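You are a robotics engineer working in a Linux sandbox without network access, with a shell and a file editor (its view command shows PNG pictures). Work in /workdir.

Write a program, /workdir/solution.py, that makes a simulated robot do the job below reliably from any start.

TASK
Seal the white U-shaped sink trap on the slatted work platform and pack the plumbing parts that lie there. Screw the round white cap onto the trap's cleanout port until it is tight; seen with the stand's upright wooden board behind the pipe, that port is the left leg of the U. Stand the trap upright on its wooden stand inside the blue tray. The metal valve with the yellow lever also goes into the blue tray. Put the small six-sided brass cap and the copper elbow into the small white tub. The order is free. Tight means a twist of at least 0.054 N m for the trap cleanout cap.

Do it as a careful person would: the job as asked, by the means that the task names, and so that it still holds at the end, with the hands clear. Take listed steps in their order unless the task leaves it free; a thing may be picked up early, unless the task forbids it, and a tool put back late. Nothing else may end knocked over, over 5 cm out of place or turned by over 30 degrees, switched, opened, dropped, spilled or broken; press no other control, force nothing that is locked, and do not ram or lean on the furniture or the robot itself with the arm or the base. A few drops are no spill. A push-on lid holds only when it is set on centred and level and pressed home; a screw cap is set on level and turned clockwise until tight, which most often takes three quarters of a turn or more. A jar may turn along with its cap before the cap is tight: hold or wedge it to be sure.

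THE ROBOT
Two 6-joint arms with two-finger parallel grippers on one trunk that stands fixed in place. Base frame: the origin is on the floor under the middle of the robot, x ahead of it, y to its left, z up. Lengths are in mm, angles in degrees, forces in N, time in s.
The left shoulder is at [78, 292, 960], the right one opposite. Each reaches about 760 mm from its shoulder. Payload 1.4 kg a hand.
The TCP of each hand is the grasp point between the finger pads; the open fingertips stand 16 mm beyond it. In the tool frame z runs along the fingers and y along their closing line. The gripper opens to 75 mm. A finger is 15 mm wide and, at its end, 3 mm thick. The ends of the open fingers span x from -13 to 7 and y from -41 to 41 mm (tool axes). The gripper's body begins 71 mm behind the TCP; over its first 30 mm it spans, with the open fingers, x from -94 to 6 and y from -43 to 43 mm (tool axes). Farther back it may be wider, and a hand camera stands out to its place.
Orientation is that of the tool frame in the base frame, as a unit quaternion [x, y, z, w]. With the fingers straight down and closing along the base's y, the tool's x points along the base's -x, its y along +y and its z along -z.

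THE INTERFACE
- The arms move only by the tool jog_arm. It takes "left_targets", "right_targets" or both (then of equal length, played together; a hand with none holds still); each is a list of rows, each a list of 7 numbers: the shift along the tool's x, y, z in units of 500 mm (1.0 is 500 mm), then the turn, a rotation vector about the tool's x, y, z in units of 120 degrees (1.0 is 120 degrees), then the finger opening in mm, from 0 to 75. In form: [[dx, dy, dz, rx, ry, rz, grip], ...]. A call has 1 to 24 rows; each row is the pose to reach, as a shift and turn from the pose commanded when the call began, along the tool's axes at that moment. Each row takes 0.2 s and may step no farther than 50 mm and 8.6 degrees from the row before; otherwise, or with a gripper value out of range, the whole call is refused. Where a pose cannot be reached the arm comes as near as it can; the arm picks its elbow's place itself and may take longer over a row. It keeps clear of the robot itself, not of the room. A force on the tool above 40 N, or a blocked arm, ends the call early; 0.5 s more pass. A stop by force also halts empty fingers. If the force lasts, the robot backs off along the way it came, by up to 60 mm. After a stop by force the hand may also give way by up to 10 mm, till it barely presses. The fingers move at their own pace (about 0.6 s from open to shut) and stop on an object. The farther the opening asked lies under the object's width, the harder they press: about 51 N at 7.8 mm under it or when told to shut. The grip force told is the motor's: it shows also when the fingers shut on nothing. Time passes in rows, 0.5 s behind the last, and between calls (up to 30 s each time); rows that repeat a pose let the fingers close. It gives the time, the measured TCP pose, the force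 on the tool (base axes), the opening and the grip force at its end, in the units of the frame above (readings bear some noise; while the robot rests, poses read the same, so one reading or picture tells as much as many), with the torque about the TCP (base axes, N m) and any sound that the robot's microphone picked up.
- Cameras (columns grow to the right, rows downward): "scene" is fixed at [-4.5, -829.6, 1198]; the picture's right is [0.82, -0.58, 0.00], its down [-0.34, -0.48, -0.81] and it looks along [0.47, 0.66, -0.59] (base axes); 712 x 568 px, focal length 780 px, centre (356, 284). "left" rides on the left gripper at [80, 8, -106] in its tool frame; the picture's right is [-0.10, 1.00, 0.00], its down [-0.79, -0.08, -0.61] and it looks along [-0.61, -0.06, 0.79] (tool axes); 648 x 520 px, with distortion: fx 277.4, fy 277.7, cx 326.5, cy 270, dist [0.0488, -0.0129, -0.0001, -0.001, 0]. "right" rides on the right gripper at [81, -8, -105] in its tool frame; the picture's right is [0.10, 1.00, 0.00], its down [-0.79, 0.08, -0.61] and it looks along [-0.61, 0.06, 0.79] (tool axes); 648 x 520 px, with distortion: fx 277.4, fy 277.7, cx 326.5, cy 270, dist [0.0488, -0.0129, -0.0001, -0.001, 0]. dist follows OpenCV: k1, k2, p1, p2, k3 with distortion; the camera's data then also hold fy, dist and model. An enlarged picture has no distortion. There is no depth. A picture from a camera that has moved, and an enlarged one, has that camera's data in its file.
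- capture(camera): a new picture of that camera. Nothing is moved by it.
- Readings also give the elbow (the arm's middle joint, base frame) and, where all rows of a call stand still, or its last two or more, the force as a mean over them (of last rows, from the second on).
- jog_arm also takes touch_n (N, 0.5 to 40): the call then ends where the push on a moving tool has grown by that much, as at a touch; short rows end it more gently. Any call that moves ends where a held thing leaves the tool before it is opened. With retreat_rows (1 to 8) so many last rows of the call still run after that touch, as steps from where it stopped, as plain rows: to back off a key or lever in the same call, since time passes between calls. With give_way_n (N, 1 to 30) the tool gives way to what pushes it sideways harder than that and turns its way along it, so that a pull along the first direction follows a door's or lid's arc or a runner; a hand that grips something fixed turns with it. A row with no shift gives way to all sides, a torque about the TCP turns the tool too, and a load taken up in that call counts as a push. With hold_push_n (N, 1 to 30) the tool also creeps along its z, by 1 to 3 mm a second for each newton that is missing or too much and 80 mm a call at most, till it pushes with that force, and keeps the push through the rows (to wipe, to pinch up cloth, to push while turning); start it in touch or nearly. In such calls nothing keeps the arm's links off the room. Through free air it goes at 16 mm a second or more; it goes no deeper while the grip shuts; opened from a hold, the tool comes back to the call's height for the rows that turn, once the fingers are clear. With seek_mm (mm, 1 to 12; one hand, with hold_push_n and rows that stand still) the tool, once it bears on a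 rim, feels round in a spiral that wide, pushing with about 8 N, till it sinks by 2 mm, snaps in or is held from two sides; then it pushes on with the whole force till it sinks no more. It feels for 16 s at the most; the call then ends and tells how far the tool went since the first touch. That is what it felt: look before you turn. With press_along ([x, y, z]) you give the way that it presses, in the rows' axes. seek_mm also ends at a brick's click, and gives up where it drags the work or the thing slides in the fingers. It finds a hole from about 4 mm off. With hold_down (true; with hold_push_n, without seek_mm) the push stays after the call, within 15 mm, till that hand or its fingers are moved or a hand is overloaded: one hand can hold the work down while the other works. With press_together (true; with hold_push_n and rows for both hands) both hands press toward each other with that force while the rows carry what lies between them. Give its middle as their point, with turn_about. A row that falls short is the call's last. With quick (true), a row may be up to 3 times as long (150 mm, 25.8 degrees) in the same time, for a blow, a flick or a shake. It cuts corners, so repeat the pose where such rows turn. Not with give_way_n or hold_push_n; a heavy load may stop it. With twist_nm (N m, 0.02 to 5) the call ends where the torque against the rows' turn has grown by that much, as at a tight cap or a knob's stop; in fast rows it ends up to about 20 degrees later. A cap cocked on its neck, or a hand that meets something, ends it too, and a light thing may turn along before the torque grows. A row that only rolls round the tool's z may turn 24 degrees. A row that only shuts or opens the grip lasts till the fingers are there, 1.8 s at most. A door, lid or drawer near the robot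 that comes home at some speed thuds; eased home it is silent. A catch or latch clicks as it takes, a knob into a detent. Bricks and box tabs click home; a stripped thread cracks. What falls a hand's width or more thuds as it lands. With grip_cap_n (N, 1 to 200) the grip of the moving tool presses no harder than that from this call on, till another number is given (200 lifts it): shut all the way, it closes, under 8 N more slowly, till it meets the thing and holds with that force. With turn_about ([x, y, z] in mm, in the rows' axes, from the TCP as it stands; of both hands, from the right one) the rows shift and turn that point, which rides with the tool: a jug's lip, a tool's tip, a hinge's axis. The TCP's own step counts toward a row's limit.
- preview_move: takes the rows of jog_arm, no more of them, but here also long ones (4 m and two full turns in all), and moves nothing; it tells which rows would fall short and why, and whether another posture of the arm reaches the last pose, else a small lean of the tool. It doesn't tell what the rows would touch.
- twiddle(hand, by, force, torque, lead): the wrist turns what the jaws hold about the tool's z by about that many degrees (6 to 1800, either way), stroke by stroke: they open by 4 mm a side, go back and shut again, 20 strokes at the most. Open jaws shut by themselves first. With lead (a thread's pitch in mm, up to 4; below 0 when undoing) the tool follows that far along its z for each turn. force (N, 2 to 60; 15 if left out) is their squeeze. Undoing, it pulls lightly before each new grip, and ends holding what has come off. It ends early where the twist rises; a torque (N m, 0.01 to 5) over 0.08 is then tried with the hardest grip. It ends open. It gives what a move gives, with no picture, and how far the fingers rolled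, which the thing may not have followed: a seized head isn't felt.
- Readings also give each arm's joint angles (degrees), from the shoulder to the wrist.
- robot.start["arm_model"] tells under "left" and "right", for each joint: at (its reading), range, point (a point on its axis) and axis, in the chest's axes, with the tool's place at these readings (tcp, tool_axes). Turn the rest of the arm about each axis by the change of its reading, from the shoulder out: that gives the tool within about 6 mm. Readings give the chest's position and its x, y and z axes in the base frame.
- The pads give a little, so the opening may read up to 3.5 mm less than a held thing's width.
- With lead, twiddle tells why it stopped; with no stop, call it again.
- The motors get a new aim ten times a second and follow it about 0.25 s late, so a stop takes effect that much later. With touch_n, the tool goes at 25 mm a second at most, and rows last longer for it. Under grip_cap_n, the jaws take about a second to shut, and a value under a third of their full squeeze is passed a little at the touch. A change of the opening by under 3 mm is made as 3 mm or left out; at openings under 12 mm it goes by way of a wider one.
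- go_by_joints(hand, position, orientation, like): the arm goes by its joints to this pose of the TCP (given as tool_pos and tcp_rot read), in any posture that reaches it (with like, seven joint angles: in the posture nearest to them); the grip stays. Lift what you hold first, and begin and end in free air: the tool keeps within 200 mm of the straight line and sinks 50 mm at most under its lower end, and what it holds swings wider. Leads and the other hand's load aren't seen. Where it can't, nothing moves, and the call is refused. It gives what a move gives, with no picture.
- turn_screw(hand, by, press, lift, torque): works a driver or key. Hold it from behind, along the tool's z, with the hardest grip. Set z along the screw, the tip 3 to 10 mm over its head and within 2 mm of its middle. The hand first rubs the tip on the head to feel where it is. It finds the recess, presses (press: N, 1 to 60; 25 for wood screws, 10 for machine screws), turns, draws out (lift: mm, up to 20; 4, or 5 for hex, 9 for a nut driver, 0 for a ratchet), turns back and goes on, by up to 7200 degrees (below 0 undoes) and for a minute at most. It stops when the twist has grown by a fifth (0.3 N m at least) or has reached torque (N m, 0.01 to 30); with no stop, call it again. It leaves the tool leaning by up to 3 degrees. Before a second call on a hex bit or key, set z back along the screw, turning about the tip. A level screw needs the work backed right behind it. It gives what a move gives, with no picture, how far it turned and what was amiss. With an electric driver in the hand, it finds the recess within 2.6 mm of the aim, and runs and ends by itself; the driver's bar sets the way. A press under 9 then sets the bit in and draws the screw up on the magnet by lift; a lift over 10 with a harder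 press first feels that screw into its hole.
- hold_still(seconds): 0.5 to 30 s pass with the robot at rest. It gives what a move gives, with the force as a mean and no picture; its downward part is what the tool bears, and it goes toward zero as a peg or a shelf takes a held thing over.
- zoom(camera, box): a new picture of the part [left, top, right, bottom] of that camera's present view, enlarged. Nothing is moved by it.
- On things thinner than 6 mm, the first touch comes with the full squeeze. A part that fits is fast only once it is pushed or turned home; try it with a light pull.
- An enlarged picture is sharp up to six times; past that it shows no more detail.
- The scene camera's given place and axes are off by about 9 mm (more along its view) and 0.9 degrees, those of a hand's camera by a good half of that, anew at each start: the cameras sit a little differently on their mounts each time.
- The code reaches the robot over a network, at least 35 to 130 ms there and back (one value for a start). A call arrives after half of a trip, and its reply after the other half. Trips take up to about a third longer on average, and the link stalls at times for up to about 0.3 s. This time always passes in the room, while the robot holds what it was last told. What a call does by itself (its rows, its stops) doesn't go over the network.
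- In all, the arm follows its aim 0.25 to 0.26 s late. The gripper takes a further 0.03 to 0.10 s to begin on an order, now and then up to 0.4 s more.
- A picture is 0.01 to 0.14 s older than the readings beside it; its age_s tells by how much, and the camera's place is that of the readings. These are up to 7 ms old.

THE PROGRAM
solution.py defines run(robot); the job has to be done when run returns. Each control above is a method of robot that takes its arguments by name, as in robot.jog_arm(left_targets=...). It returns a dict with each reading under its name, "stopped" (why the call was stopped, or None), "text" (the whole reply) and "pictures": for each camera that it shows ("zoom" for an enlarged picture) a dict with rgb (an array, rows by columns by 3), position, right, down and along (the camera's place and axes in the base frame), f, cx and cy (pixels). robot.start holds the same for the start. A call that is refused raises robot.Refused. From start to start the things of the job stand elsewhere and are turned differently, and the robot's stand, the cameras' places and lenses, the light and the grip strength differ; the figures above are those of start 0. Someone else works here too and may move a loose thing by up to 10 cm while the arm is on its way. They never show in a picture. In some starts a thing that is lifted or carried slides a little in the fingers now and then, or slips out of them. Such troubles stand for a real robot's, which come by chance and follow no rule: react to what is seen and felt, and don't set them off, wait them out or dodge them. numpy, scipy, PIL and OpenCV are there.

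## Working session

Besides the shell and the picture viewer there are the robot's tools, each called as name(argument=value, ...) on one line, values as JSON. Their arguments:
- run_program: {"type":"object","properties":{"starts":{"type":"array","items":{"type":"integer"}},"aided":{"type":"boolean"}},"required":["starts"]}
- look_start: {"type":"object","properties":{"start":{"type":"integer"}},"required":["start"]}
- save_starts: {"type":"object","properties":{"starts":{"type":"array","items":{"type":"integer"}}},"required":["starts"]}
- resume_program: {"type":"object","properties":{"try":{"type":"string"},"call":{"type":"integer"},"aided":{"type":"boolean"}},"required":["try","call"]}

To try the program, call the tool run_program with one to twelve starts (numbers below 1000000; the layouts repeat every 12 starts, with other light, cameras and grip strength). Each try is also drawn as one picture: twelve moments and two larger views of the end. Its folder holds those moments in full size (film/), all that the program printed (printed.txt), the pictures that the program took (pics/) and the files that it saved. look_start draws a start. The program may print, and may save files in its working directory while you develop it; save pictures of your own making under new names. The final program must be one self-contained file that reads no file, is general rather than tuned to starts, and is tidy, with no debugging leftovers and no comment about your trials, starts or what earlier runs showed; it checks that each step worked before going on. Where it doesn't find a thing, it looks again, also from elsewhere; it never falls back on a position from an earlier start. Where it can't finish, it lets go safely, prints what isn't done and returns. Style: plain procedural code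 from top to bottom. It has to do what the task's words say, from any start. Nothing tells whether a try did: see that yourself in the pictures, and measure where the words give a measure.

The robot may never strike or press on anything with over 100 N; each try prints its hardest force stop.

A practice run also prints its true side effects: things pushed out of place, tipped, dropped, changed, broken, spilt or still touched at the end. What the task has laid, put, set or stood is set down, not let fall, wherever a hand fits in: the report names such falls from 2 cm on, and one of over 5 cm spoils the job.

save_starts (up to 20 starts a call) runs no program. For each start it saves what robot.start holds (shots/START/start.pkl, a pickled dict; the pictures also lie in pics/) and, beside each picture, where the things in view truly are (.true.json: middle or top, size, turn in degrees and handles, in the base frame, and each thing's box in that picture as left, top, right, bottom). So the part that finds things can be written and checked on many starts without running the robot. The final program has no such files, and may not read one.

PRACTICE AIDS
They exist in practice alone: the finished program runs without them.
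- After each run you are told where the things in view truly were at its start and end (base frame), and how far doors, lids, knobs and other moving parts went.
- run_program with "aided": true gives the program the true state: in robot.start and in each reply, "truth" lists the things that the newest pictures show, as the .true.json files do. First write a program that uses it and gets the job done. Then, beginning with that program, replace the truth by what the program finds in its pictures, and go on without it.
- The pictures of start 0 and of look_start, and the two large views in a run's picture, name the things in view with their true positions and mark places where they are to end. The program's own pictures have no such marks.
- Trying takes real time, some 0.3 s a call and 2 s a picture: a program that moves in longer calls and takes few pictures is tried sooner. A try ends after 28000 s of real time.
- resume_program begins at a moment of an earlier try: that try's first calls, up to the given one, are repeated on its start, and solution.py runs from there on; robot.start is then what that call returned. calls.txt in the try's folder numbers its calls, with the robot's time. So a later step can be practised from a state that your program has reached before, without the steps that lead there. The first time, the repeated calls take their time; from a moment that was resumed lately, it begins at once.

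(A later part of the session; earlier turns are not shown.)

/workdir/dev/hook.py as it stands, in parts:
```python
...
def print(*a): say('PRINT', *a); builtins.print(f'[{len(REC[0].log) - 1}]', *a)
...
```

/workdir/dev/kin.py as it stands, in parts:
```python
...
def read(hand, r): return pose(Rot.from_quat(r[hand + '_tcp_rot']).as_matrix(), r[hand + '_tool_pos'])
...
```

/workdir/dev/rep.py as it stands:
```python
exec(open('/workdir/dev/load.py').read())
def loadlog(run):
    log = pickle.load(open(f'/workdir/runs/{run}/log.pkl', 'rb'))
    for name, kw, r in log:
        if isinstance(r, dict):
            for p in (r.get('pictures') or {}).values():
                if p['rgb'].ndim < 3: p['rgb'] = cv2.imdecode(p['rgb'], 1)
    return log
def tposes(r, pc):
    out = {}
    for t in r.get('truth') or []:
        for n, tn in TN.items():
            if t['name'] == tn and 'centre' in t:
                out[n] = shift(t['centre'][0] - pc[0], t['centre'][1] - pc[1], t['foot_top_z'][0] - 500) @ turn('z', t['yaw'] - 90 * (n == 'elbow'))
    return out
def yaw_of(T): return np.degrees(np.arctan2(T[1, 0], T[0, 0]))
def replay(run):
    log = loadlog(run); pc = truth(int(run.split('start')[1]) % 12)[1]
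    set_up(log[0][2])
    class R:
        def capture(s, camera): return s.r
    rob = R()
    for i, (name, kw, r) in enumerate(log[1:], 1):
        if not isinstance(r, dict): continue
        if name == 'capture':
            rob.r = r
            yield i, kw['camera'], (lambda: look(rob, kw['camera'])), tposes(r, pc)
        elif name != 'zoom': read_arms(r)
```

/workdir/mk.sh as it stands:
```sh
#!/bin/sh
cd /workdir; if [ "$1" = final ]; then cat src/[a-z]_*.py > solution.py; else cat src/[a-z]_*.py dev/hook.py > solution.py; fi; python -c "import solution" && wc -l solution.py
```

```bash
cd /workdir; cat src/d_plan.py src/e_look.py
```

```text
# ---------------------------------------------------------------- planning

HOMES = {"elbow": "tub", "brass cap": "tub", "valve": "tray", "trap": "tray"}
MAP_HALF = np.array([360, 660])  # of the obstacle map, which has a cell for each mm
PINCH = 8                        # how far beyond the TCP things are taken
OPEN_TO_TAKE, OPEN_TO_LEAVE = 18, 8
FALLS, FALL_COSTS = np.array([0, 8, 16, 30]), (0, 12, 35, 300)  # things are let go higher only where the hand has no room
RELAY_COST = 60                  # of setting a thing down on the way and taking it anew
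TILTS = (0, 10, 20, 27, 34, 40, 45, 50)


def grasp_table(*groups):
    """Tool poses on a thing, from groups of (point, yaws, tilts, sideways leans, width, cost)."""
    rows = [(pointing(point, yaw, tilt) @ turn("x", lean) @ shift(0, 0, -PINCH), width,
             cost + 0.3 * abs(tilt) + 10 * abs(lean))
            for point, yaws, tilts, leans, width, cost in groups for yaw, tilt, lean in zip(*grid(yaws, tilts, leans))]
    return dict(zip(("poses", "widths", "costs"), map(np.array, zip(*rows))))


def trap_grasps(cap=None):
    """The trap is taken by its port, or by the cap once that is on."""
    if cap is None:
        return grasp_table(((PORT_X, 0, 115), (-30, 0, 30, 150, 180, 210), TILTS[:6], 0, 42, 0),
                           ((PORT_X, 0, 118), (-50, 50, 135, 225), (30, 40, 50), 0, 42, 150))
    return grasp_table(((PORT_X, 0, cap[2, 3] + 8), yaw_of(cap) + FLATS, TILTS[:6], 0, 50, 0))


FLATS = 22.5 + 45 * np.arange(8)
GRASPS = {
    "trap": trap_grasps(),
    "white cap": grasp_table(((0, 0, 12), FLATS, TILTS[:5], 0, 50, 0)),
    "brass cap": grasp_table(((0, 0, 15), range(0, 360, 60), (-15,) + TILTS, 0, 26, 0)),
    "elbow": grasp_table(((-17, 11.2, 14), (0, 180), TILTS, 0, 25, 0), ((11.2, -17, 14), (90, 270), TILTS, 0, 25, 0)),
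    "valve": grasp_table(((0, 0, 17), (0, 180), (-15,) + TILTS, 0, 35, 0),
                         ((0, 0, 19), (0, 180), (40, 50), (-13, 13), 35, 0),
                         ((-33, 0, 17), (0, 180), TILTS, 0, 27, 15), ((33, 0, 17), (0, 180), TILTS, 0, 27, 15),
                         ((17, 0, 50), (90, 270), (10, 25, 40, 50, 60), 0, 50, 250),
                         ((17, 0, 50), (90, 270), (50, 60), (-24, -14, 14, 24), 50, 250)),
}


def spots(xs, ys, zs, yaws):
    x, y, z, yaw = grid(xs, ys, zs, yaws)
    return shift(x, y, z) @ turn("z", yaw)


def some(mask, count):
    """Up to count indices, spread evenly over those where the mask holds."""
    return np.random.default_rng(0).permutation(np.flatnonzero(mask))[:count]


def obstacle_map(things, without=None):
    """Heights of the obstacles and, for each height, every cell's distance from what is at least that high."""
    heights = np.zeros(2 * MAP_HALF, np.uint8)
    for name in things.keys() - {without}:
        layer = np.zeros_like(heights)
        for corners, colour in sorted(SHAPES[name]["parts"], key=lambda part: part[0][:, 2].max()):
            corners = apply(things[name], corners)
            hull = cv2.convexHull((corners[:, :2] + MAP_HALF)[:, ::-1].round().astype(np.int32))
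            if colour != "hollow" or "room" in SHAPES[name]:
                cv2.fillConvexPoly(layer, hull, FLOOR if colour == "hollow" else 3 * int(corners[:, 2].max() / 3 + 2))
        heights = np.maximum(heights, layer)
    levels = np.unique(heights)
    distances = [cv2.distanceTransform(np.uint8(heights < level), cv2.DIST_L2, 5).clip(0, 99).astype(np.uint8)
                 for level in [*levels, 255]]
    return levels, np.array(distances)


def clearance(obstacles, poses, points):
    """For each pose, the least level distance between the points and an obstacle."""
    levels, distances = obstacles
    layer_at = np.searchsorted(levels, np.arange(256)).astype(np.int32)
    gaps = np.zeros(len(poses))
    for first in range(0, len(poses), 200):
        part = poses[first:first + 200].astype(np.float32)
        x, y, z = (part[:, k] @ np.c_[points, np.ones(len(points))].T.astype(np.float32) for k in range(3))
        i, j = ((value + half + 0.5).clip(0, 2 * half - 1).astype(np.int32) for value, half in zip((x, y), MAP_HALF))
        gaps[first:first + 200] = distances[layer_at[z.clip(0, 255).astype(np.int32)], i, j].min(1)
    return gaps


def footprint(name):
    """Points on and within a thing's outline from above, just over the floor that it stands on."""
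    above, ground = np.array([1.0, 1, 5000]), np.stack(grid(*[np.arange(-120, 121, 15)] * 2, [0]), -1)
    edge = outline(SHAPES[name], above)[0] * [1, 1, 0]
    edge = edge[np.unique(edge // 5, axis=0, return_index=True)[1]]
    return np.vstack([edge, ground[hidden(SHAPES[name], above, ground)]]) + [0, 0, FLOOR + 2]


def crowding(gap):
    return np.where(gap >= 2, 250 / np.clip(gap, 2, 25) - 10, np.inf)


def strain(hand, poses):
    """Cost of poses near the arm's limits; the last stretch of the elbow gains little reach and counts more."""
    joints = joints_for(hand, poses)
    left = np.fmin(slack(joints), (joints[..., 2] - JOINT_LOW[2]) / 3)
    return np.where(left > 0, 100 / (np.clip(left, 0, 19) + 1) - 5, np.inf)


def grasp_costs(hand, obstacles, places, grasps, wider, onward=shift(0, 0, 70)):
    """Cost of each grasp (columns) on a thing in each place (rows), where the arm must also reach onward from it."""
    tools = places[:, None] @ grasps["poses"]
    costs = strain(hand, tools)
    able = np.isfinite(costs)
    costs[able] += 0.5 * strain(hand, onward @ tools[able])
    for width in np.unique(grasps["widths"]):
        able = np.isfinite(costs) & (grasps["widths"] == width)
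        costs[able] += crowding(clearance(obstacles, tools[able], hand_points(min(width + wider, 75))))
    return costs


def port_axis():
    return (THINGS["trap"] @ shift(PORT_X, 0, 0))[:2, 3]


def about_port(degrees):
    """A clockwise turn about the axis of the trap's port."""
    axis = shift(*port_axis(), 0)
    return axis @ turn("z", -np.asarray(degrees, float)) @ inv(axis)


def platform_places(name):
    """Free places on the middle of the platform, each on a slat. Places are given in the frame of their anchor."""
    places = spots(SLATS[1:-1], np.arange(-280, 281, 28), [0], np.arange(0, SHAPES[name]["repeat"], 22.5))
    reach = abs(apply(places, footprint(name))[..., 0]).max(1)
    costs = 3 * crowding(clearance(obstacle_map(THINGS, name), places, footprint(name)) / 2)
    keep = some(np.isfinite(costs) & (reach < PLATFORM_HALF[0]), 900)
    return dict(anchor=None, places=places[keep], costs=costs[keep])


def screwing_cost(places):
    """How awkward it is to screw the cap on with the trap in each of these places."""
    ports = places @ shift(PORT_X, 0, PORT_Z + 20)
    costs = []
    for hand in SIDE:
        outward = ports[:, :2, 3] - ARMS[hand]["calibration"][:2]
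        yaws = np.degrees(np.arctan2(outward[:, 1], outward[:, 0]))
        costs.append(sum(strain(hand, pointing(ports[:, :3, 3].T, yaws + roll)) for roll in (-70, 0, 70)))
    obstacles = obstacle_map(THINGS, "trap")
    swept = [places @ shift(PORT_X, 0, 0) @ turn("z", angle) @ shift(-PORT_X, 0, 0) for angle in (0, -20, -40)]
    gap = np.min([clearance(obstacles, poses, footprint("trap")) for poses in swept], axis=0)
    return 2 * np.min(costs, axis=0) + crowding(np.maximum(gap, 2))


def working_places():
    """Places for the trap where the cap is easily screwed on, the nearer the better."""
    goal = platform_places("trap")
    distance = norm(goal["places"][:, :2, 3] - THINGS["trap"][:2, 3], axis=1)
    return dict(goal, costs=goal["costs"] + screwing_cost(goal["places"]) + 0.1 * distance)


def port_places():
    places = spots([PORT_X], [0], [PORT_Z + 12], np.arange(0, 45, 7.5))
    return dict(anchor="trap", places=places, costs=np.zeros(len(places)))


def is_packed(name):
    if name not in THINGS or HOMES.get(name) not in THINGS:
        return False
    x, y, z = (inv(THINGS[HOMES[name]]) @ THINGS[name])[:3, 3]
    return (np.abs([x, y]) < SHAPES[HOMES[name]]["room"]).all() and z < 40


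def home_places(name, partner=None):
    """Places for a thing in its container that leave room for a partner that is still to come."""
    home, room = THINGS[HOMES[name]], SHAPES[HOMES[name]]["room"]
    xs, ys = (np.linspace(-half, half, 2 * int(half ** 0.5 * 2) + 1) for half in room)
    places = spots(xs, ys, [FLOOR] if name == "trap" else FLOOR + FALLS, np.arange(0, SHAPES[name]["repeat"], 15))
    places = places[(abs(apply(places, footprint(name))[..., :2]).max(1) < np.subtract(room, 2)).all(1)]
    places = places[some(np.ones(len(places)), 12000)]
    costs = crowding(clearance(obstacle_map(THINGS, name), home @ places, footprint(name)))
    costs += np.interp(places[:, 2, 3] - FLOOR, FALLS, FALL_COSTS)
    if partner:
        costs += partner_costs(name, home @ shift(0, 0, FLOOR - places[:, 2, 3]) @ places, partner)
    keep = np.argsort(costs)[:min(2500, np.isfinite(costs).sum())]
    return dict(anchor=HOMES[name], places=places[keep], costs=costs[keep])


def partner_costs(name, places, partner):
    """For each place of a thing, the least cost of then adding its partner."""
    goal, grasps = home_places(partner), GRASPS[partner]
    obstacles = obstacle_map(THINGS, partner)
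    taking = [grasp_costs(hand, obstacles, THINGS[partner][None], grasps, OPEN_TO_TAKE) for hand in SIDE]
    totals = np.min([leaving_costs(hand, partner, goal, obstacles) + np.minimum(costs, RELAY_COST + 30)
                     for hand, costs in zip(SIDE, taking)], axis=0) + grasps["costs"]
    alone, frames, best = obstacle_map({name: np.eye(4)}), inv(places), np.full(len(places), np.inf)
    for row in some(totals.min(1) < totals.min(initial=np.inf) + 120, 400):
        grasp, place = totals[row].argmin(), THINGS[goal["anchor"]] @ goal["places"][row]
        fingers = apply(grasps["poses"][grasp], hand_points(grasps["widths"][grasp] + OPEN_TO_LEAVE))
        points = apply(place, np.vstack([footprint(partner), fingers]))
        open_ = (best > totals[row, grasp]) & (clearance(alone, frames, points[::12]) >= 2)
        gaps = clearance(alone, frames[open_], points[points[:, 2] < 65])
        best[open_] = np.minimum(best[open_], totals[row, grasp] + crowding(gaps))
    return best


def leaving_costs(hand, name, goal, obstacles, grasps=None):
    """Cost of leaving a thing in each place of a goal (rows) with each grasp (columns)."""
    places = THINGS.get(goal["anchor"], np.eye(4)) @ goal["places"]
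    onward = about_port(60) if goal["anchor"] == "trap" else shift(0, 0, 70)
    return goal["costs"][:, None] + grasp_costs(hand, obstacles, places, grasps or GRASPS[name], OPEN_TO_LEAVE, onward)


def plan_step(name, goal):
    """The cheapest next step that takes a thing to a goal, or to a place from where it gets there."""
    obstacles, grasps = obstacle_map(THINGS, name), GRASPS[name]

    def onward_costs(places, leaving):
        return np.array([grasp_costs(hand, obstacles, places, grasps, OPEN_TO_TAKE) + grasps["costs"] + costs
                         for hand, costs in zip(SIDE, leaving)])

    def best_step(goal):
        leaving = [leaving_costs(hand, name, goal, obstacles).min(0, initial=np.inf) for hand in SIDE]
        totals = onward_costs(THINGS[name][None], leaving)[:, 0]
        hand, grasp = np.unravel_index(totals.argmin(), totals.shape)
        return dict(cost=totals.min(), name=name, hand=list(SIDE)[hand], grasp=grasps["poses"][grasp],
                    width=grasps["widths"][grasp], choice=grasp, goal=goal), leaving

    step, leaving = best_step(goal)
    if step["cost"] > np.min(leaving) + RELAY_COST:
        relay = platform_places(name)
        relay["costs"] += onward_costs(relay["places"], leaving).min((0, 2)) + RELAY_COST
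        step = min(step, best_step(relay)[0], key=lambda step: step["cost"])
    return step


# ---------------------------------------------------------------- looking

TYPICAL_SCORE = {"tray": 0.83, "trap": 0.85, "tub": 0.92, "white cap": 0.9, "valve": 0.55, "elbow": 0.52,
                 "brass cap": 0.8}
LOOKALIKES = {"tub": ["trap"], "white cap": ["trap", "tub"], "brass cap": ["valve"]}
LIKELY, SURE = 0.6, 0.85  # how good a match has to be in a thing's last place, and in a new one
PLATFORM_AREA = (-170, 170), (-540, 540)
LYING = [8, 8, 0.8, 0.6, 0.6, 8]  # how freely a thing's pose is fitted while it lies on the platform


def mask_hand(hand, view):
    """Mark the parts of a view that the gripper and its load hide."""
    arm = ARMS[hand]
    paint(view["clear"], view, inv(arm["mount"]), gripper_parts(arm["opening"]), 0, 3)
    view["unladen"] = view["clear"].copy()
    if arm["held"]:
        paint(view["clear"], view, inv(arm["mount"]) @ arm["hold"], corners_of(arm["held"]), 0, 3)


def follow_slide(hand, view):
    """Correct where the held thing sits, if the picture shows that it has slid in the fingers."""
    arm, tool = ARMS[hand], tool_pose(hand)
    expected = tool @ arm["hold"]
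    fits = [fit_thing(dict(view, clear=view["unladen"]), arm["held"], shift(0, 0, -slide) @ expected,
                      [4, 0.5, 4, 0.5, 3, 0.5], (4, 3, 2, 1), tool) for slide in (0, 6, 12)]
    pose, score, _ = max(fits, key=lambda fit: fit[1])
    if score > 0.9 * TYPICAL_SCORE[arm["held"]] and norm(between(expected, pose)) > 6:
        arm["hold"] = inv(tool) @ pose


def look(robot, hand):
    """A new picture of a hand's camera, matched to the platform."""
    view = make_view(robot.capture(camera=hand)["pictures"][hand])
    if not ARMS[hand]["aligned"]:
        calibrate_mount(hand, view)
    mask_hand(hand, view)
    align(hand, view)
    add_colours(hand, view)
    add_edge_maps(view)
    if ARMS[hand]["held"]:
        follow_slide(hand, view)
    return view


def view_for(view, name):
    """The view without the parts in which other things hide this one or could be taken for it."""
    clear = view["clear"].copy()
    local = {other: inv(view["camera"]) @ pose for other, pose in THINGS.items()}
    for other in THINGS.keys() - {name}:
        alike, around = other in LOOKALIKES.get(name, []), other == HOMES.get(name) and is_packed(name)
        within = name == HOMES.get(other) and is_packed(other)
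        if alike or around or within or name in local and norm(local[other][:3, 3]) < norm(local[name][:3, 3]):
            free = np.ones_like(clear)
            paint(free, view, local[other], corners_of(other), 0, 1)
            if around:
                paint(free, view, local[other], corners_of(other)[1:], 1)
            clear *= free
    return dict(view, clear=clear)


def stays(name, pose):
    """Whether a pose is about the one in which the thing was last seen."""
    if name not in THINGS:
        return False
    repeat, step = SHAPES[name]["repeat"], inv(THINGS[name]) @ pose
    return norm(step[:2, 3]) < 15 and abs((yaw_of(step) + repeat / 2) % repeat - repeat / 2) < 35


def locate(view, name, thorough):
    """Best pose of a thing in the picture and how sure it is (about 1); sought near its last place, if it has one."""
    view = view_for(view, name)

    def fit(pose, reaches=(4, 3, 2, 1.5)):
        pose, score, share = fit_thing(view, name, pose, LYING, reaches)
        return score / TYPICAL_SCORE[name] * ramp(share, 0.1, 0.45), share, pose

    fits, area = [], PLATFORM_AREA
    if name in THINGS:
        fits, area = [fit(THINGS[name])], THINGS[name][:2, 3:] + [-130, 130]
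    if thorough or not fits or fits[0][0] < SURE and fits[0][1] > 0.45:
        fits += [fit(pose) for pose in candidates(view, name, 5, area)]
        fits += [fit(upright(pose, pose[2, 3] if pose[2, 3] > 2 else 0), (7, 5, 3, 2, 1.5))
                 for quality, _, pose in sorted(fits, key=lambda fit: -fit[0])[:2] if 0.25 < quality < 1]
    quality, _, pose = max(fits, key=lambda fit: fit[0] + 0.3 * min(fit[1], 0.8) + 0.15 * stays(name, fit[2]),
                           default=(0, 0, None))
    return pose, quality


def glimpse(view, name):
    """A rough pose for a thing that lies askew in its container, if enough of its colour shows in there."""
    opening, camera = np.zeros_like(view["clear"]), view["camera"]
    paint(opening, view, inv(camera) @ THINGS[HOMES[name]], corners_of(HOMES[name])[1:], 1)
    rows, columns = np.nonzero(opening * view["clear"] * view["colours"][SHAPES[name]["colour"]] > 0.6)
    if len(rows) * ((inv(camera) @ THINGS[name])[2, 3] / view["focal"][0]) ** 2 > 200:
        ray = camera[:3, :3] @ np.r_[(np.median([columns, rows], axis=1) - view["centre"]) / view["focal"], 1]
        return shift(*(camera[:3, 3] - ray * (camera[2, 3] - 20) / ray[2])) @ turn("z", yaw_of(THINGS[name]))


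def note(name, pose):
    """Record a thing's pose; what lies in it goes with it."""
    if name in THINGS:
        repeat = SHAPES[name]["repeat"]
        pose = pose @ turn("z", -repeat * round(yaw_of(inv(THINGS[name]) @ pose) / repeat))
        for content in [content for content, home in HOMES.items() if home == name and is_packed(content)]:
            THINGS[content] = pose @ inv(THINGS[name]) @ THINGS[content]
    THINGS[name] = pose
    if name in HOMES or name == "white cap":
        THINGS[name] = upright(pose, FLOOR if is_packed(name) else 0)


def tie(hand, view, fits):
    """The slats tell nothing about y: there the arm is calibrated by the things that have stayed in place."""
    arm = ARMS[hand]
    offsets = [(pose - THINGS[name])[:2, 3] for name, (pose, quality) in fits.items()
               if name in THINGS and quality > 0.65]
    offsets = [y for x, y in offsets if abs(x) < 7 and abs(y) < 30]
    if offsets and view["aligned"]:
        count = len(arm["calibration"])
        probes = arm["calibration"] + np.vstack([np.zeros(count), 1e-3 * np.eye(count)])
        ys = (true_pose(arm["joints"], probes) @ arm["mount"])[:, 1, 3]
        slopes = (ys[1:] - ys[0]) / 1e-3
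        shares = arm["doubt"] @ slopes
        gain = shares / (slopes @ shares + 6 / len(offsets))
        arm["calibration"] = arm["calibration"] - gain * np.median(offsets)
        arm["doubt"] = arm["doubt"] - np.outer(gain, shares)
    correction = tool_pose(hand) @ arm["mount"] @ inv(view["camera"])
    view["camera"] = correction @ view["camera"]
    return {name: (correction @ pose, quality) for name, (pose, quality) in fits.items() if quality > 0}


def observe(robot, hand, sought=None):
    """Take a picture and note the things that it shows; returns their names and the view."""
    view, seen = look(robot, hand), []
    names = [name for name in TYPICAL_SCORE if ARMS[hand]["aligned"] and name != ARMS[hand]["held"]
             and (name != "white cap" or SCREWING["cap"] is None)]
    fits = {name: locate(view, name, name == sought) for name in names
            if name == sought or name not in THINGS or norm((THINGS[name] - view["camera"])[:3, 3]) < 520}
    for name, (pose, quality) in tie(hand, view, fits).items():
        if quality > SURE and not stays(name, pose):
            CHECKED.discard(name)
            pose, quality = locate(view, name, True)  # anew, apart from the larger things just noted
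        if quality > (LIKELY if stays(name, pose) else SURE):
            if stays(name, pose):
                CHECKED.add(name)
            note(name, pose)
            seen.append(name)
    return seen, view
```

```bash
cd /workdir; cat src/f_task.py
```

```text
# ---------------------------------------------------------------- handling

WEIGHTS = {"trap": 3.5, "valve": 2.5}
HIGH = 200  # height of the TCP at which the empty hand clears everything


def within_limits(joints):
    return np.clip(joints, JOINT_LOW, JOINT_HIGH)


def rest_joints(hand):
    return np.array([30 * SIDE[hand], 10, 130, 40, 0, 0.0])


def park(robot, hand):
    if abs(ARMS[hand]["joints"] - rest_joints(hand)).max() > 5:
        cross(robot, hand, true_pose(rest_joints(hand), ARMS[hand]["calibration"]))


def moving_points(hand):
    """Points on the hand and under what it holds, in the tool's axes."""
    arm = ARMS[hand]
    points = hand_points(round(arm["opening"]))
    if arm["held"]:
        points = np.vstack([points, apply(arm["hold"], footprint(arm["held"]) - [0, 0, FLOOR + 2])])
    return points


def cross(robot, hand, pose):
    """Rise, cross over and come down to a pose; a load goes no higher than the things on the way demand."""
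    arm, now = ARMS[hand], tool_pose(hand)
    obstacles, points = obstacle_map(THINGS, arm["held"]), moving_points(hand)
    lowest = min(now[2, 3], pose[2, 3]) if arm["held"] or norm(between(now, pose)[:3]) < 80 else HIGH
    for level in np.arange(lowest, 340, 15):
        up, down = (within_limits(joints_for(hand, straight(end, shift(0, 0, max(level - end[2, 3], 0)) @ end)))
                    for end in (now, pose))
        way = np.linspace(up[-1], down[-1], 40)
        poses = shift(0, 0, -12) @ true_pose(way, arm["calibration"])
        if np.isfinite(way).all() and clearance(obstacles, poses, points).min() > 15:
            for path in (up, way, np.vstack([down[::-1], within_limits(joints_for(hand, pose))])):
                if abs(path[-1] - arm["joints"]).max() > 2:
                    follow(robot, hand, path)
            return
    raise Trouble(f"the {hand} arm finds no free way")


def travel(robot, hand, pose):
    for other in SIDE.keys() - {hand}:
        park(robot, other)
    cross(robot, hand, pose)


def viewpoint(hand, point):
    """A pose from which the hand's camera looks down on a point."""
    base = ARMS[hand]["calibration"][:2]
    x, y = point - base
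    return (shift(*base, HIGH) @ turn("z", np.degrees(np.arctan2(y, x)))
            @ pointing((np.clip(np.hypot(x, y) - 60, 230, 420), 0, 0), 0))


def outlooks(robot, hand, name):
    """Poses from which a hand may look at a thing, each after its merit; a load stays level and over the platform."""
    arm, now, obstacles = ARMS[hand], tool_pose(hand), obstacle_map(THINGS, ARMS[hand]["held"])
    around = np.arange(-250, 251, 50)
    places = spots(THINGS[name][0, 3] + around, THINGS[name][1, 3] + around, [0], range(0, 360, 30))
    stances = pointing((0, 0, HIGH), 0, [-15, 0, 20])
    if arm["held"]:
        places = places[(abs(places[:, :2, 3]) < np.subtract(PLATFORM_HALF, 40)).all(1)]
        stances = shift(-now[0, 3], -now[1, 3], [15, 60]) @ now
    poses = (places[:, None] @ stances).reshape(-1, 4, 4)
    poses = poses[slack(joints_for(hand, poses)) > 4]
    poses = poses[clearance(obstacles, shift(0, 0, -12) @ poses, moving_points(hand)) > 15]
    view, cameras = make_view(robot.start["pictures"][hand]), poses @ arm["mount"]
    mask_hand(hand, view)
    in_view = sample(cv2.blur(view["clear"], (31, 31), borderType=cv2.BORDER_CONSTANT),
                     project(view, inv(cameras) @ THINGS[name], SHAPES[name]["points"][::5])).mean(1)
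    lines = np.repeat([shift(0, 0, 15) @ THINGS[name]], len(poses), 0)
    lines[:, :, 2] = (cameras - lines)[:, :, 3]
    gaps = clearance(obstacle_map(THINGS, name), lines, np.outer(np.linspace(0, 0.7, 60), [0, 0, 1]))
    effort = abs(joints_for(hand, poses) - arm["joints"]).max(1) - abs(arm["joints"] - rest_joints(hand)).max()
    merits = in_view + np.minimum(gaps, 20) / 40 - norm(lines[:, :, 2], axis=1) / 1000 - effort / 900
    return [(merit, hand, pose, camera[:3, 3]) for merit, pose, camera in zip(merits, poses, cameras)]


def look_at(robot, name):
    """Look at a thing's last place from up to three sides, with the laden hand if there is one; tells if it is there."""
    hands = [hand for hand, arm in ARMS.items() if arm["held"]] or SIDE
    options, rough = [option for hand in hands for option in outlooks(robot, hand, name)], None
    for _ in range(3):
        if options:
            _, hand, pose, eye = max(options, key=lambda option: option[0])
            travel(robot, hand, pose)
            seen, view = observe(robot, hand, name)
            if name in seen:
                return True
            if name != "trap" and is_packed(name) and rough is None:
                rough = glimpse(view, name)
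            options = [option for option in options if norm(option[3] - eye) > 110]
    if rough is not None:
        note(name, rough)
        CHECKED.add(name)
    return rough is not None


def first_look(robot, hand):
    """Find the platform with an arm's camera."""
    set_grip(robot, hand, 75)
    for x, y, tilt in ((410, 250, 8), (380, 300, 0), (430, 330, 12), (350, 220, 5)):
        jump(robot, hand, unchain(inv(arm_base(hand)) @ pointing((x, y * SIDE[hand], 860), 0, tilt)))
        if look(robot, hand)["aligned"]:
            return
    raise Trouble(f"the {hand} camera does not find the platform")


def search(robot, name):
    """Look over the whole platform till a thing is found; till then its last place stays an obstacle."""
    for x, y in zip(*grid((0, 110, -110), (0, 200, -200, 380, -380))):
        hand = min(SIDE, key=lambda hand: norm([x, y] - ARMS[hand]["calibration"][:2]))
        travel(robot, hand, viewpoint(hand, np.array([x, y])))
        last = THINGS.pop(name, None)
        if name in observe(robot, hand)[0]:
            return
        if last is not None:
            THINGS[name] = last
    raise Trouble(f"the {name} is not found")


def check(robot, *names):
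    """Make sure of the places of things that have not been seen since they were last handled."""
    for name in names:
        if name not in CHECKED and not (name in THINGS and look_at(robot, name)):
            search(robot, name)


def single_grasp(step):
    return dict(poses=step["grasp"][None], widths=np.array([step["width"]]))


def take(robot, step):
    """Come down on a thing, looking again on the way, and shut the fingers on it."""
    name, hand, grasp, arm = step["name"], step["hand"], step["grasp"], ARMS[step["hand"]]

    def cost():
        return grasp_costs(hand, obstacle_map(THINGS, name), THINGS[name][None], single_grasp(step), OPEN_TO_TAKE).item()

    set_grip(robot, hand, step["width"] + OPEN_TO_TAKE)
    bearable = max(cost() + 60, 120)
    for _ in range(3):
        expected = THINGS[name] @ grasp
        travel(robot, hand, shift(0, 0, 55) @ expected)
        if name not in observe(robot, hand, name)[0]:
            raise Trouble(f"the {name} is not where it was")
        if cost() >= bearable:
            raise Trouble(f"the {name} has to be taken another way")
        if norm(between(expected, THINGS[name] @ grasp)) < 15:
            break
    move(robot, hand, shift(0, 0, 35) @ THINGS[name] @ grasp, 15)
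    move(robot, hand, THINGS[name] @ grasp, 8)
    miss = between(THINGS[name] @ grasp, tool_pose(hand))
    if norm(miss[:3]) > 7:
        raise Trouble(f"the hand does not get down to the {name}")
    set_grip(robot, hand, 0)
    if not -5 < arm["opening"] - step["width"] < 4:
        raise Trouble(f"the fingers have not got hold of the {name}")
    arm.update(held=name, hold=inv(grasp @ shift(miss[0], 0, miss[2])), load=WEIGHTS.get(name, 0))


def let_go(robot, hand):
    """Open the fingers a little and lift the hand off what it held."""
    arm = ARMS[hand]
    if arm["load"]:
        arm["load"] = 0
        follow(robot, hand, [arm["joints"]])
    set_grip(robot, hand, arm["opening"] + OPEN_TO_LEAVE + 1)
    CHECKED.difference_update([arm["held"], HOMES.get(arm["held"])])
    arm["held"] = None
    now = tool_pose(hand)
    follow(robot, hand, within_limits(joints_for(hand, straight(now, shift(0, 0, 70) @ now))), 15)


def bring_over(robot, step):
    """Carry the held thing over the best place of its goal, checked in a picture from there; returns the place."""
    name, hand, goal, arm = step["name"], step["hand"], step["goal"], ARMS[step["hand"]]
    anchor, looked, confirmed = goal["anchor"], False, False
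    above = shift(0, 0, 70 if anchor in HOMES.values() else 25)
    for _ in range(6):
        places = THINGS.get(anchor, np.eye(4)) @ goal["places"]
        costs = leaving_costs(hand, name, goal, obstacle_map(THINGS, name), single_grasp(step))[:, 0]
        misses = norm(between(tool_pose(hand) @ arm["hold"], above @ places), axis=1)
        best = (costs + np.minimum(misses, 30)).argmin()
        if np.isinf(costs[best]):
            raise Trouble(f"there is no room to put the {name} down as planned")
        if confirmed and misses[best] < 20:
            return places[best]
        travel(robot, hand, above @ places[best] @ inv(arm["hold"]))
        confirmed = anchor in observe(robot, hand, anchor)[0] + [None] or looked
        looked = not confirmed and look_at(robot, anchor)
        if not confirmed and not looked:
            raise Trouble(f"the {anchor} is not where it was")
    raise Trouble(f"the place for the {name} keeps changing")


def set_down(robot, step):
    """Carry the held thing to its goal and leave it there; a small part that sticks is let go within its container."""
    name, hand, goal, arm = step["name"], step["hand"], step["goal"], ARMS[step["hand"]]
    for highest in (0, 22, 35) if goal["anchor"] and name != "trap" else (0, 0, 0):
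        place = bring_over(robot, step)
        target = place @ inv(arm["hold"])
        above = shift(0, 0, tool_pose(hand)[2, 3] - target[2, 3]) @ target
        move(robot, hand, shift(0, 0, -8) @ above, 8)
        for height in (14, -1) if goal["anchor"] else (-1,):
            move(robot, hand, shift(0, 0, height) @ target, 8, free=False)
        if (tool_pose(hand) @ arm["hold"])[2, 3] < max(place[2, 3] + 12, highest):
            note(name, tool_pose(hand) @ arm["hold"])
            let_go(robot, hand)
            return
        move(robot, hand, above, 10, free=False)
        if goal["anchor"] is None:
            goal["costs"][norm(goal["places"][:, :2, 3] - place[:2, 3], axis=1) < 80] += 200
    raise Trouble(f"the {name} does not go down into its place")


def carry_out(robot, step):
    if np.isinf(step["cost"]):
        raise Trouble(f"no arm can take the {step['name']} to its place")
    GRASPS[step["name"]]["costs"][step["choice"]] += 20  # should this fail, other grasps get their turn
    take(robot, step)
    now = tool_pose(step["hand"])
    move(robot, step["hand"], shift(0, 0, 20) @ now, 8, free=False)
    if step["goal"]["anchor"] == "trap":
        seat_cap(robot, step)
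        turn_cap(robot, step["hand"])
    else:
        set_down(robot, step)


# ---------------------------------------------------------------- the cleanout cap

THREAD_TOP, THREAD_TURN = 6, 540  # the thread takes the cap this far over the rim and draws it down in this turn
PRESS = 7                         # keeps the trap from turning along till the twist is well over what is asked


def cap_height():
    return PORT_Z + THREAD_TOP * max(1 - SCREWING["turned"] / THREAD_TURN, 0)


def cap_on_trap(hand):
    return inv(THINGS["trap"]) @ tool_pose(hand) @ ARMS[hand]["hold"]


def note_cap(hand):
    """Record that the cap in this hand sits on the trap; with no hand, that the port is open."""
    cap = hand and shift(PORT_X, 0, cap_height()) @ turn("z", yaw_of(cap_on_trap(hand)))
    SCREWING["cap"], SHAPES["trap"], GRASPS["trap"] = cap, trap_shape(cap), trap_grasps(cap)
    THINGS.pop("white cap", None)
    if hand is None:
        SCREWING.update(turned=0, tight=False)


def cap_offset(robot, hand):
    """Where the held cap's underside is from the port's mouth in a new picture, in the trap's axes."""
    seen, view = observe(robot, hand)
    if "trap" not in seen:
        raise Trouble("the trap is not seen under the cap")
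    tool, arm = tool_pose(hand), ARMS[hand]
    pose, score, _ = fit_thing(dict(view, clear=view["unladen"]), "white cap", tool @ arm["hold"],
                               [2, 0.5, 0.3, 0.2, 0.2, 0.5], (4, 3, 2, 1), tool)
    if score > 0.6:
        arm["hold"] = inv(tool) @ pose
    return cap_on_trap(hand)[:3, 3] - [PORT_X, 0, PORT_Z]


def seat_cap(robot, step):
    """Lower the cap on to the port, steering by the pictures, till the thread holds it up over the rim."""
    hand, arm, drift = step["hand"], ARMS[step["hand"]], np.zeros(3)
    for _ in range(6):
        place = bring_over(robot, step)
        place = upright(inv(THINGS["trap"]) @ place, PORT_Z)
        for height in (26, 19, 14, 10, -4):
            move(robot, hand, THINGS["trap"] @ shift(*([0, 0, height] - drift)) @ place @ inv(arm["hold"]), 3,
                 free=False)
            offset = cap_offset(robot, hand)
            if 0 < height < 26:
                drift += offset * [0.5, 0.5, 0]
        if offset[2] > THREAD_TOP - 2 and norm(offset[:2]) < 3:
            note_cap(hand)
            return
        move(robot, hand, shift(0, 0, 30) @ tool_pose(hand), 5, free=False)
    raise Trouble("the cap does not catch the thread")


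def stroke_room(hand, pose, margin):
    """How many degrees the arm can turn the cap on from this tool pose, keeping a margin to its limits."""
    able = slack(joints_for(hand, about_port(np.arange(0, 226, 5)) @ pose)) > margin
    return 5 * (np.cumprod(able).sum() - 1)


def turn_cap(robot, hand):
    """Press on the held cap and turn it as far as the arm goes, or till the trap turns along with it."""
    arm = ARMS[hand]
    yaw = yaw_of(tool_pose(hand) @ arm["hold"])

    def tool_on_port():
        return shift(*port_axis(), cap_height()) @ turn("z", yaw) @ inv(arm["hold"])

    room = stroke_room(hand, about_port(10) @ tool_on_port(), 1) + 10
    arm["load"] = -PRESS
    while room >= 20 and not SCREWING["tight"]:
        angle = min(room, 60 if 10 < SCREWING["turned"] < THREAD_TURN - 90 else 20)
        trap, cap = THINGS["trap"], cap_on_trap(hand)
        path = about_port(np.linspace(0, angle, int(angle / 4) + 1)) @ tool_on_port()
        follow(robot, hand, within_limits(joints_for(hand, path)))
        yaw, room = yaw - angle, room - angle
        astray = norm(cap_offset(robot, hand)[:2]) > 7 and SCREWING["turned"] < 100
        gained, along = yaw_of(inv(cap_on_trap(hand)) @ cap), yaw_of(inv(THINGS["trap"]) @ trap)
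        SCREWING["turned"] += gained
        SCREWING["tight"] = along > max(10, 2.5 * gained) and SCREWING["turned"] > THREAD_TURN / 2
        if astray or SCREWING["turned"] > 2 * THREAD_TURN:
            note_cap(None)
            raise Trouble("the cap turns without taking the thread")
    note_cap(hand)
    let_go(robot, hand)


def regrip_cap(robot):
    """Take the cap on the trap by the flats that allow the longest stroke, and turn it on."""
    grasps = [grasp for grasp in GRASPS["trap"]["poses"] if grasp[2, 2] < -0.999]
    hand, grasp = max(((hand, grasp) for hand in SIDE for grasp in grasps),
                      key=lambda choice: stroke_room(choice[0], THINGS["trap"] @ choice[1], 3))
    take(robot, dict(name="trap", hand=hand, grasp=grasp, width=50))
    ARMS[hand].update(held="white cap", hold=ARMS[hand]["hold"] @ SCREWING["cap"])
    turn_cap(robot, hand)


# ---------------------------------------------------------------- the job

def seal_step(robot):
    """One step toward a tight cap: move the trap within reach, put the cap on, or turn it further."""
    check(robot, "trap")
    if SCREWING["tight"]:
        return True
    awkward = screwing_cost(THINGS["trap"][None])[0]
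    if awkward > RELAY_COST:
        step = plan_step("trap", working_places())
        if step["cost"] + RELAY_COST < awkward:
            return carry_out(robot, step)
    if SCREWING["cap"] is None:
        check(robot, "white cap")
        carry_out(robot, plan_step("white cap", port_places()))
    else:
        regrip_cap(robot)


def pack_step(robot, names, partners):
    """One step toward packing whichever of these things is best packed first."""
    check(robot, *names, HOMES[names[0]])
    partners = [name for name in partners if name in THINGS and not is_packed(name)]
    steps = [plan_step(name, home_places(name, *[other for other in partners if other != name]))
             for name in names if not is_packed(name)]
    if not steps:
        return True
    carry_out(robot, min(steps, key=lambda step: step["cost"]))


def recover(robot):
    """Free both hands: a cap on its thread stays there, anything else that is held is set down on the platform."""
    for hand, arm in ARMS.items():
        name = arm["held"]
        if name:
            set_grip(robot, hand, 0)
        if name == "white cap" and SCREWING["cap"] is not None:
            note_cap(hand)
            let_go(robot, hand)
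        elif name and arm["opening"] > EMPTY:
            arm["load"] = WEIGHTS.get(name, 0)
            move(robot, hand, shift(0, 0, 25) @ tool_pose(hand), 8, free=False)
            set_down(robot, dict(name=name, hand=hand, grasp=inv(arm["hold"]), width=round(arm["opening"]),
                                 goal=platform_places(name)))
        elif name:
            THINGS[name] = upright(tool_pose(hand) @ arm["hold"], 0)
            arm.update(held=None, load=0)
        if arm["grip"] == 0:
            let_go(robot, hand)
    return True


def attempt(robot, step, *arguments):
    try:
        return step(robot, *arguments)
    except (Trouble, ValueError, robot.Refused) as trouble:
        print("Trouble:", trouble)
        CHECKED.clear()


def work(robot, tries, step, *arguments):
    """Repeat a step till it finds its job done; returns whether it did."""
    return any(attempt(robot, recover) and attempt(robot, step, *arguments) for _ in range(tries))


def survey(robot):
    """Calibrate both arms and find all things."""
    for hand in ("right", "left"):
        if not ARMS[hand]["aligned"]:
            first_look(robot, hand)
            for y in (330, 80):
                cross(robot, hand, viewpoint(hand, np.array([0, y * SIDE[hand]])) @ shift(0, 0, -50))
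                observe(robot, hand)
            park(robot, hand)
    check(robot, *TYPICAL_SCORE)
    return True


def withdraw(robot):
    """Clear the hands; what could not be put anywhere else is lowered where it hangs."""
    for hand, arm in ARMS.items():
        if arm["held"]:
            now = tool_pose(hand)
            lowered = shift(0, 0, -(now @ arm["hold"])[2, 3]) @ now
            attempt(robot, follow, hand, within_limits(joints_for(hand, straight(now, lowered))), 8)
            let_go(robot, hand)
        park(robot, hand)
    return True


def run(robot):
    set_up(robot.start)
    note_cap(None)
    work(robot, 2, survey)
    small = "elbow", "brass cap"
    jobs = {"small parts into the tub": (10, pack_step, small, small),
            "valve into the tray": (7, pack_step, ["valve"], ["trap"]),
            "cap tight on the trap": (16, seal_step),
            "trap into the tray": (7, pack_step, ["trap"], ["valve"])}
    undone = list(jobs)
    for _ in range(2):
        if all(arm["aligned"] for arm in ARMS.values()):
            undone = [job for job, steps in jobs.items() if not work(robot, *steps)]
            CHECKED.clear()
    if not work(robot, 3, withdraw):
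        attempt(robot, withdraw)
    print("Not done: " + "; ".join(undone) if undone else "All done.")
```

```bash
cd /workdir; cat /tmp/p2a.txt | grep -c .; pkill -f p2.py; cp solution.py dev/drop_experiment.py; ./mk.sh; diff dev/drop_experiment.py solution.py | head -80; python dev/pushes.py runs/025_* 2>&1 | tail -20
```

```text
95
1664 solution.py
1608,1631d1607
< def tr(robot,name):
<     t=[t for t in robot.truth or [] if t['name']==TN[name] and 'centre' in t]
<     return t and t[0]
< def run(robot):
<     set_up(robot.start); note_cap(None); work(robot,2,survey)
<     k=int(abs(robot.start['left_tool_pos'][0]*10+robot.start['right_tool_pos'][1]*10)); rng=np.random.default_rng(k)
<     names=['valve','brass cap','white cap','valve','brass cap','white cap','valve','brass cap','white cap','trap','trap']; gone=set()
<     for name in names:
<         if name in gone: continue
<         def cycle(robot):
<             check(robot,name); goal=platform_places(name); goal['costs']=goal['costs']+rng.uniform(0,30,len(goal['costs']))
<             step=plan_step(name,goal); take(robot,step); hand=step['hand']; arm=ARMS[hand]
<             move(robot,hand,shift(0,0,20)@tool_pose(hand),8,free=False)
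<             place=bring_over(robot,step); h=rng.uniform(*(80,160) if name=='white cap' else (40,100))
<             P=shift(rng.uniform(-20,20),-25,h)@place@inv(arm['hold']); move(robot,hand,P)
<             js=np.linspace(arm['command'],arm['command']+joints_for(hand,shift(0,70,0)@P)-joints_for(hand,P),6)[1:]
<             rows=between(chain(arm['command']),chain(js))/np.repeat([500,120],3)
<             r=robot.jog_arm(**{hand+'_targets':np.c_[rows,[0,75,75,75,75]].tolist()}); read_arms(r); arm.update(command=None,grip=75,held=None,load=0)
<             THINGS[name]=place; CHECKED.discard(name); robot.hold_still(seconds=1)
<             ok=look_at(robot,name); t=tr(robot,name)
<             print('DROP',name,round(h),'tilt',t and t.get('tilt',0),'z',t and t['centre'][2],'found',ok)
<             if not t or t.get('tilt',0)>20: gone.add(name)
<         work(robot,1,cycle)
< 
025_start48 115 tray [-39,-37,0,0,0] | 139R valve [-3,16,-17,1,0]
025_start49 25 valve [-55,77,0,-27,0]
025_start50 
025_start51 
025_start53 107 brass [15,54,0,-4,0]
025_start56 
025_start57 
025_start59 33R valve [-10,-9,-26,2,-1] | 55 tub [21,-19,0,0,0] | 56 tub [35,-32,0,0,0] | 108R brass [-1,5,-32,-5,0]
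```

```bash
cd /workdir; cat runs/025_start53/printed.txt | cut -c1-200 | tail -30; cat dev/show.py
```

```text
[36] DROP valve 93 tilt 0 z 522.0 found True
[59] DROP brass cap 98 tilt 0 z 510.0 found True
[79] DROP white cap 88 tilt 0 z 509.0 found True
[102] DROP valve 83 tilt 0 z 522.0 found False
[109] Trouble: the fingers have not got hold of the brass cap
[133] DROP white cap 82 tilt 0 z 509.0 found True
[159] DROP valve 96 tilt 0 z 522.0 found True
[177] DROP brass cap 77 tilt 180 z 510.0 found True
[199] DROP white cap 86 tilt 0 z 509.0 found True
[220] DROP trap 85 tilt 0 z 565.0 found True
[240] DROP trap 61 tilt 0 z 565.0 found True
turned 0 tight False real 835 cpu 55
# show.py run calls...  -> m.png with overlays of the things as noted after each picture
exec(open('/workdir/dev/rep.py').read())
class R:
    def capture(s,camera): return s.r
def restore(states,i):
    A,T,S=states[i][:3]
    import copy
    ARMS.clear(); ARMS.update(copy.deepcopy(A)); THINGS.clear(); THINGS.update(copy.deepcopy(T)); SCREWING.update(S)
    CHECKED.clear(); CHECKED.update(states[i][3] if len(states[i])>3 else T)
    SHAPES['trap']=trap_shape(S['cap']); GRASPS['trap']=trap_grasps(S['cap'])
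    for a in ARMS.values(): a.setdefault('woods',[])
def again(log,states,i,sought=None):
    restore(states,i); rob=R(); rob.r=log[i][2]; hand=log[i][1]['camera']
    return (hand,)+observe(rob,hand,sought)
def load(run): return loadlog(run), pickle.load(open(f'/workdir/runs/{run}/states.pkl','rb'))
if __name__=='__main__':
    log,states=load(sys.argv[1]); ims=[]
    for i in map(int,sys.argv[2:]):
        hand,seen,view=again(log,states,i); arm=ARMS[hand]
        th=[(n,THINGS[n]) for n in THINGS if n!=arm['held']]+([(arm['held'],tool_pose(hand)@arm['hold'])] if arm['held'] else [])
        im=overlay(view,th,1.0,mask=False); cv2.putText(im,f'{i} {hand} '+' '.join(n[:4] for n in seen),(3,14),0,0.5,(255,255,0),1); ims.append(im)
    mont(ims,'/workdir/m.png',3 if len(ims)!=4 else 2,1.0 if len(ims)<=4 else 0.85)
```

```bash
cd /workdir; python - <<'E'
exec(open('/workdir/dev/rep.py').read())
log=loadlog('025_start53')
print([(i,l[0][:4]) for i,l in enumerate(log) if 84<=i<=112])
E
cat dev/calls.py; python dev/calls.py 025_start53 88 110 valve brass | cut -c1-220
```

```text
[(84, 'jog_'), (85, 'capt'), (86, 'jog_'), (87, 'jog_'), (88, 'jog_'), (89, 'jog_'), (90, 'jog_'), (91, 'capt'), (92, 'jog_'), (93, 'jog_'), (94, 'hold'), (95, 'go_b'), (96, 'jog_'), (97, 'jog_'), (98, 'capt'), (99, 'jog_'), (100, 'capt'), (101, 'jog_'), (102, 'capt'), (103, 'jog_'), (104, 'jog_'), (105, 'jog_'), (106, 'capt'), (107, 'jog_'), (108, 'jog_'), (109, 'jog_'), (110, 'jog_'), (111, 'jog_'), (112, 'jog_')]
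# calls.py run a b name...: readings and truth per call
exec(open('/workdir/dev/load.py').read())
run=sys.argv[1]; log=pickle.load(open(f'/workdir/runs/{run}/log.pkl','rb'))
for i in range(int(sys.argv[2]),int(sys.argv[3])+1):
    name,kw,r=log[i]
    if not isinstance(r,dict): print(i,name,r); continue
    s=''
    if name=='jog_arm':
        h=list(kw)[0].split('_')[0]; rows=np.array(kw[h+'_targets'])
        s=f"{h[0]} n={len(rows)} last={np.round(rows[-1,:6]*[500,500,500,120,120,120],1)} g={rows[-1,6]:.0f} pos={r[h+'_tool_pos']} open={r[h+'_opening']} F={r[h+'_ft_force']} {r['stopped'] or ''}"
    print(i,name[:4],s)
    for t in r.get('truth') or []:
        if t['name'] in [TN[n.replace('_',' ')] for n in sys.argv[4:]] and 'centre' in t: print('      ',t['name'][:12],t['centre'],t['yaw'],t.get('tilt',0))
88 jog_ l n=3 last=[ 0. -0.  0. -0.  0.  0.] g=0 pos=[456.2, 211.9, 520.3] open=33.0 F=[-3.1, 1.4, 3.5] Traceback (most recent call last):
  File "/workdir/dev/calls.py", line 13, in <module>
    if t['name'] in [TN[n.replace('_',' ')] for n in sys.argv[4:]] and 'centre' in t: print('      ',t['name'][:12],t['centre'],t['yaw'],t.get('tilt',0))
                     ~~^^^^^^^^^^^^^^^^^^^^
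KeyError: 'brass'
```

```bash
cd /workdir; python dev/calls.py 025_start53 97 110 valve brass_cap | cut -c1-200; python dev/show.py 025_start53 98 100 102 106
```

```text
97 jog_ l n=10 last=[-94.5  -7.2   9.4   1.4  -1.4  30.6] g=75 pos=[448.2, 175.6, 696.9] open=74.5 F=[-2.1, 1.5, 1.8] 
       brass test c [500.0, 96.0, 510.0] 105.0 0
       ball valve [446.0, 212.0, 522.0] -90.0 0
98 capt 
       brass test c [500.0, 96.0, 510.0] 105.0 0
       ball valve [446.0, 212.0, 522.0] -90.0 0
99 jog_ l n=17 last=[114.2   2.   -2.6 -10.3 -18.5 -59.7] g=75 pos=[501.1, 276.6, 696.6] open=74.5 F=[-1.3, 0.7, 0.7] 
       brass test c [500.0, 96.0, 510.0] 105.0 0
       ball valve [446.0, 212.0, 522.0] -90.0 0
100 capt 
       brass test c [500.0, 96.0, 510.0] 105.0 0
       ball valve [446.0, 212.0, 522.0] -90.0 0
101 jog_ l n=8 last=[   6.6 -109.7  -10.    -0.8   -0.4    0.3] g=75 pos=[401.3, 224.6, 700.2] open=74.5 F=[2.7, 0.7, -2.7] 
       brass test c [500.0, 96.0, 510.0] 105.0 0
       ball valve [446.0, 212.0, 522.0] -90.0 0
102 capt 
       brass test c [500.0, 96.0, 510.0] 105.0 0
       ball valve [446.0, 212.0, 522.0] -90.0 0
103 jog_ l n=3 last=[ 0.  0.  0.  0.  0. -0.] g=44 pos=[400.9, 224.4, 700.1] open=43.5 F=[1.9, 0.6, -2.5] 
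       brass test c [500.0, 96.0, 510.0] 105.0 0
       ball valve [446.0, 212.0, 522.0] -90.0 0
104 jog_ l n=20 last=[-141.     4.    67.1   13.6   18.2   71.4] g=44 pos=[495.9, 96.7, 697.1] open=43.5 F=[-4.2, 2.6, 2.5] 
       brass test c [500.0, 96.0, 510.0] 105.0 0
       ball valve [446.0, 212.0, 522.0] -90.0 0
105 jog_ l n=8 last=[  1.   -0.3 122.   -0.6   0.1  -0.6] g=44 pos=[496.3, 95.1, 576.9] open=43.5 F=[-4.6, 3.1, 3.1] 
       brass test c [500.0, 96.0, 510.0] 105.0 0
       ball valve [446.0, 212.0, 522.0] -90.0 0
106 capt 
       brass test c [500.0, 96.0, 510.0] 105.0 0
       ball valve [446.0, 212.0, 522.0] -90.0 0
107 jog_ l n=4 last=[ 1.7 -2.3 20.8 -0.1 -0.7 -1.7] g=44 pos=[495.7, 96.6, 554.1] open=43.5 F=[-4.5, 3.0, 2.4] 
       brass test c [515.0, 150.0, 510.0] 101.0 0
       ball valve [446.0, 212.0, 522.0] -90.0 0
108 jog_ l n=8 last=[-0.9 -3.3 34.5  0.7  0.6  0.4] g=44 pos=[493.8, 96.9, 519.8] open=43.5 F=[-5.0, 3.3, 3.7] 
       brass test c [515.0, 150.0, 510.0] 101.0 0
       ball valve [446.0, 212.0, 522.0] -90.0 0
109 jog_ l n=3 last=[ 0.  0.  0. -0.  0. -0.] g=0 pos=[494.4, 96.8, 520.7] open=0.0 F=[-2.9, 1.5, 2.7] 
       brass test c [515.0, 150.0, 510.0] 101.0 0
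       ball valve [446.0, 212.0, 522.0] -90.0 0
110 jog_ l n=3 last=[ 0.  0.  0. -0.  0. -0.] g=9 pos=[494.3, 96.7, 520.6] open=10.0 F=[-3.4, 2.5, 3.8] 
       brass test c [515.0, 150.0, 510.0] 101.0 0
       ball valve [446.0, 212.0, 522.0] -90.0 0
```

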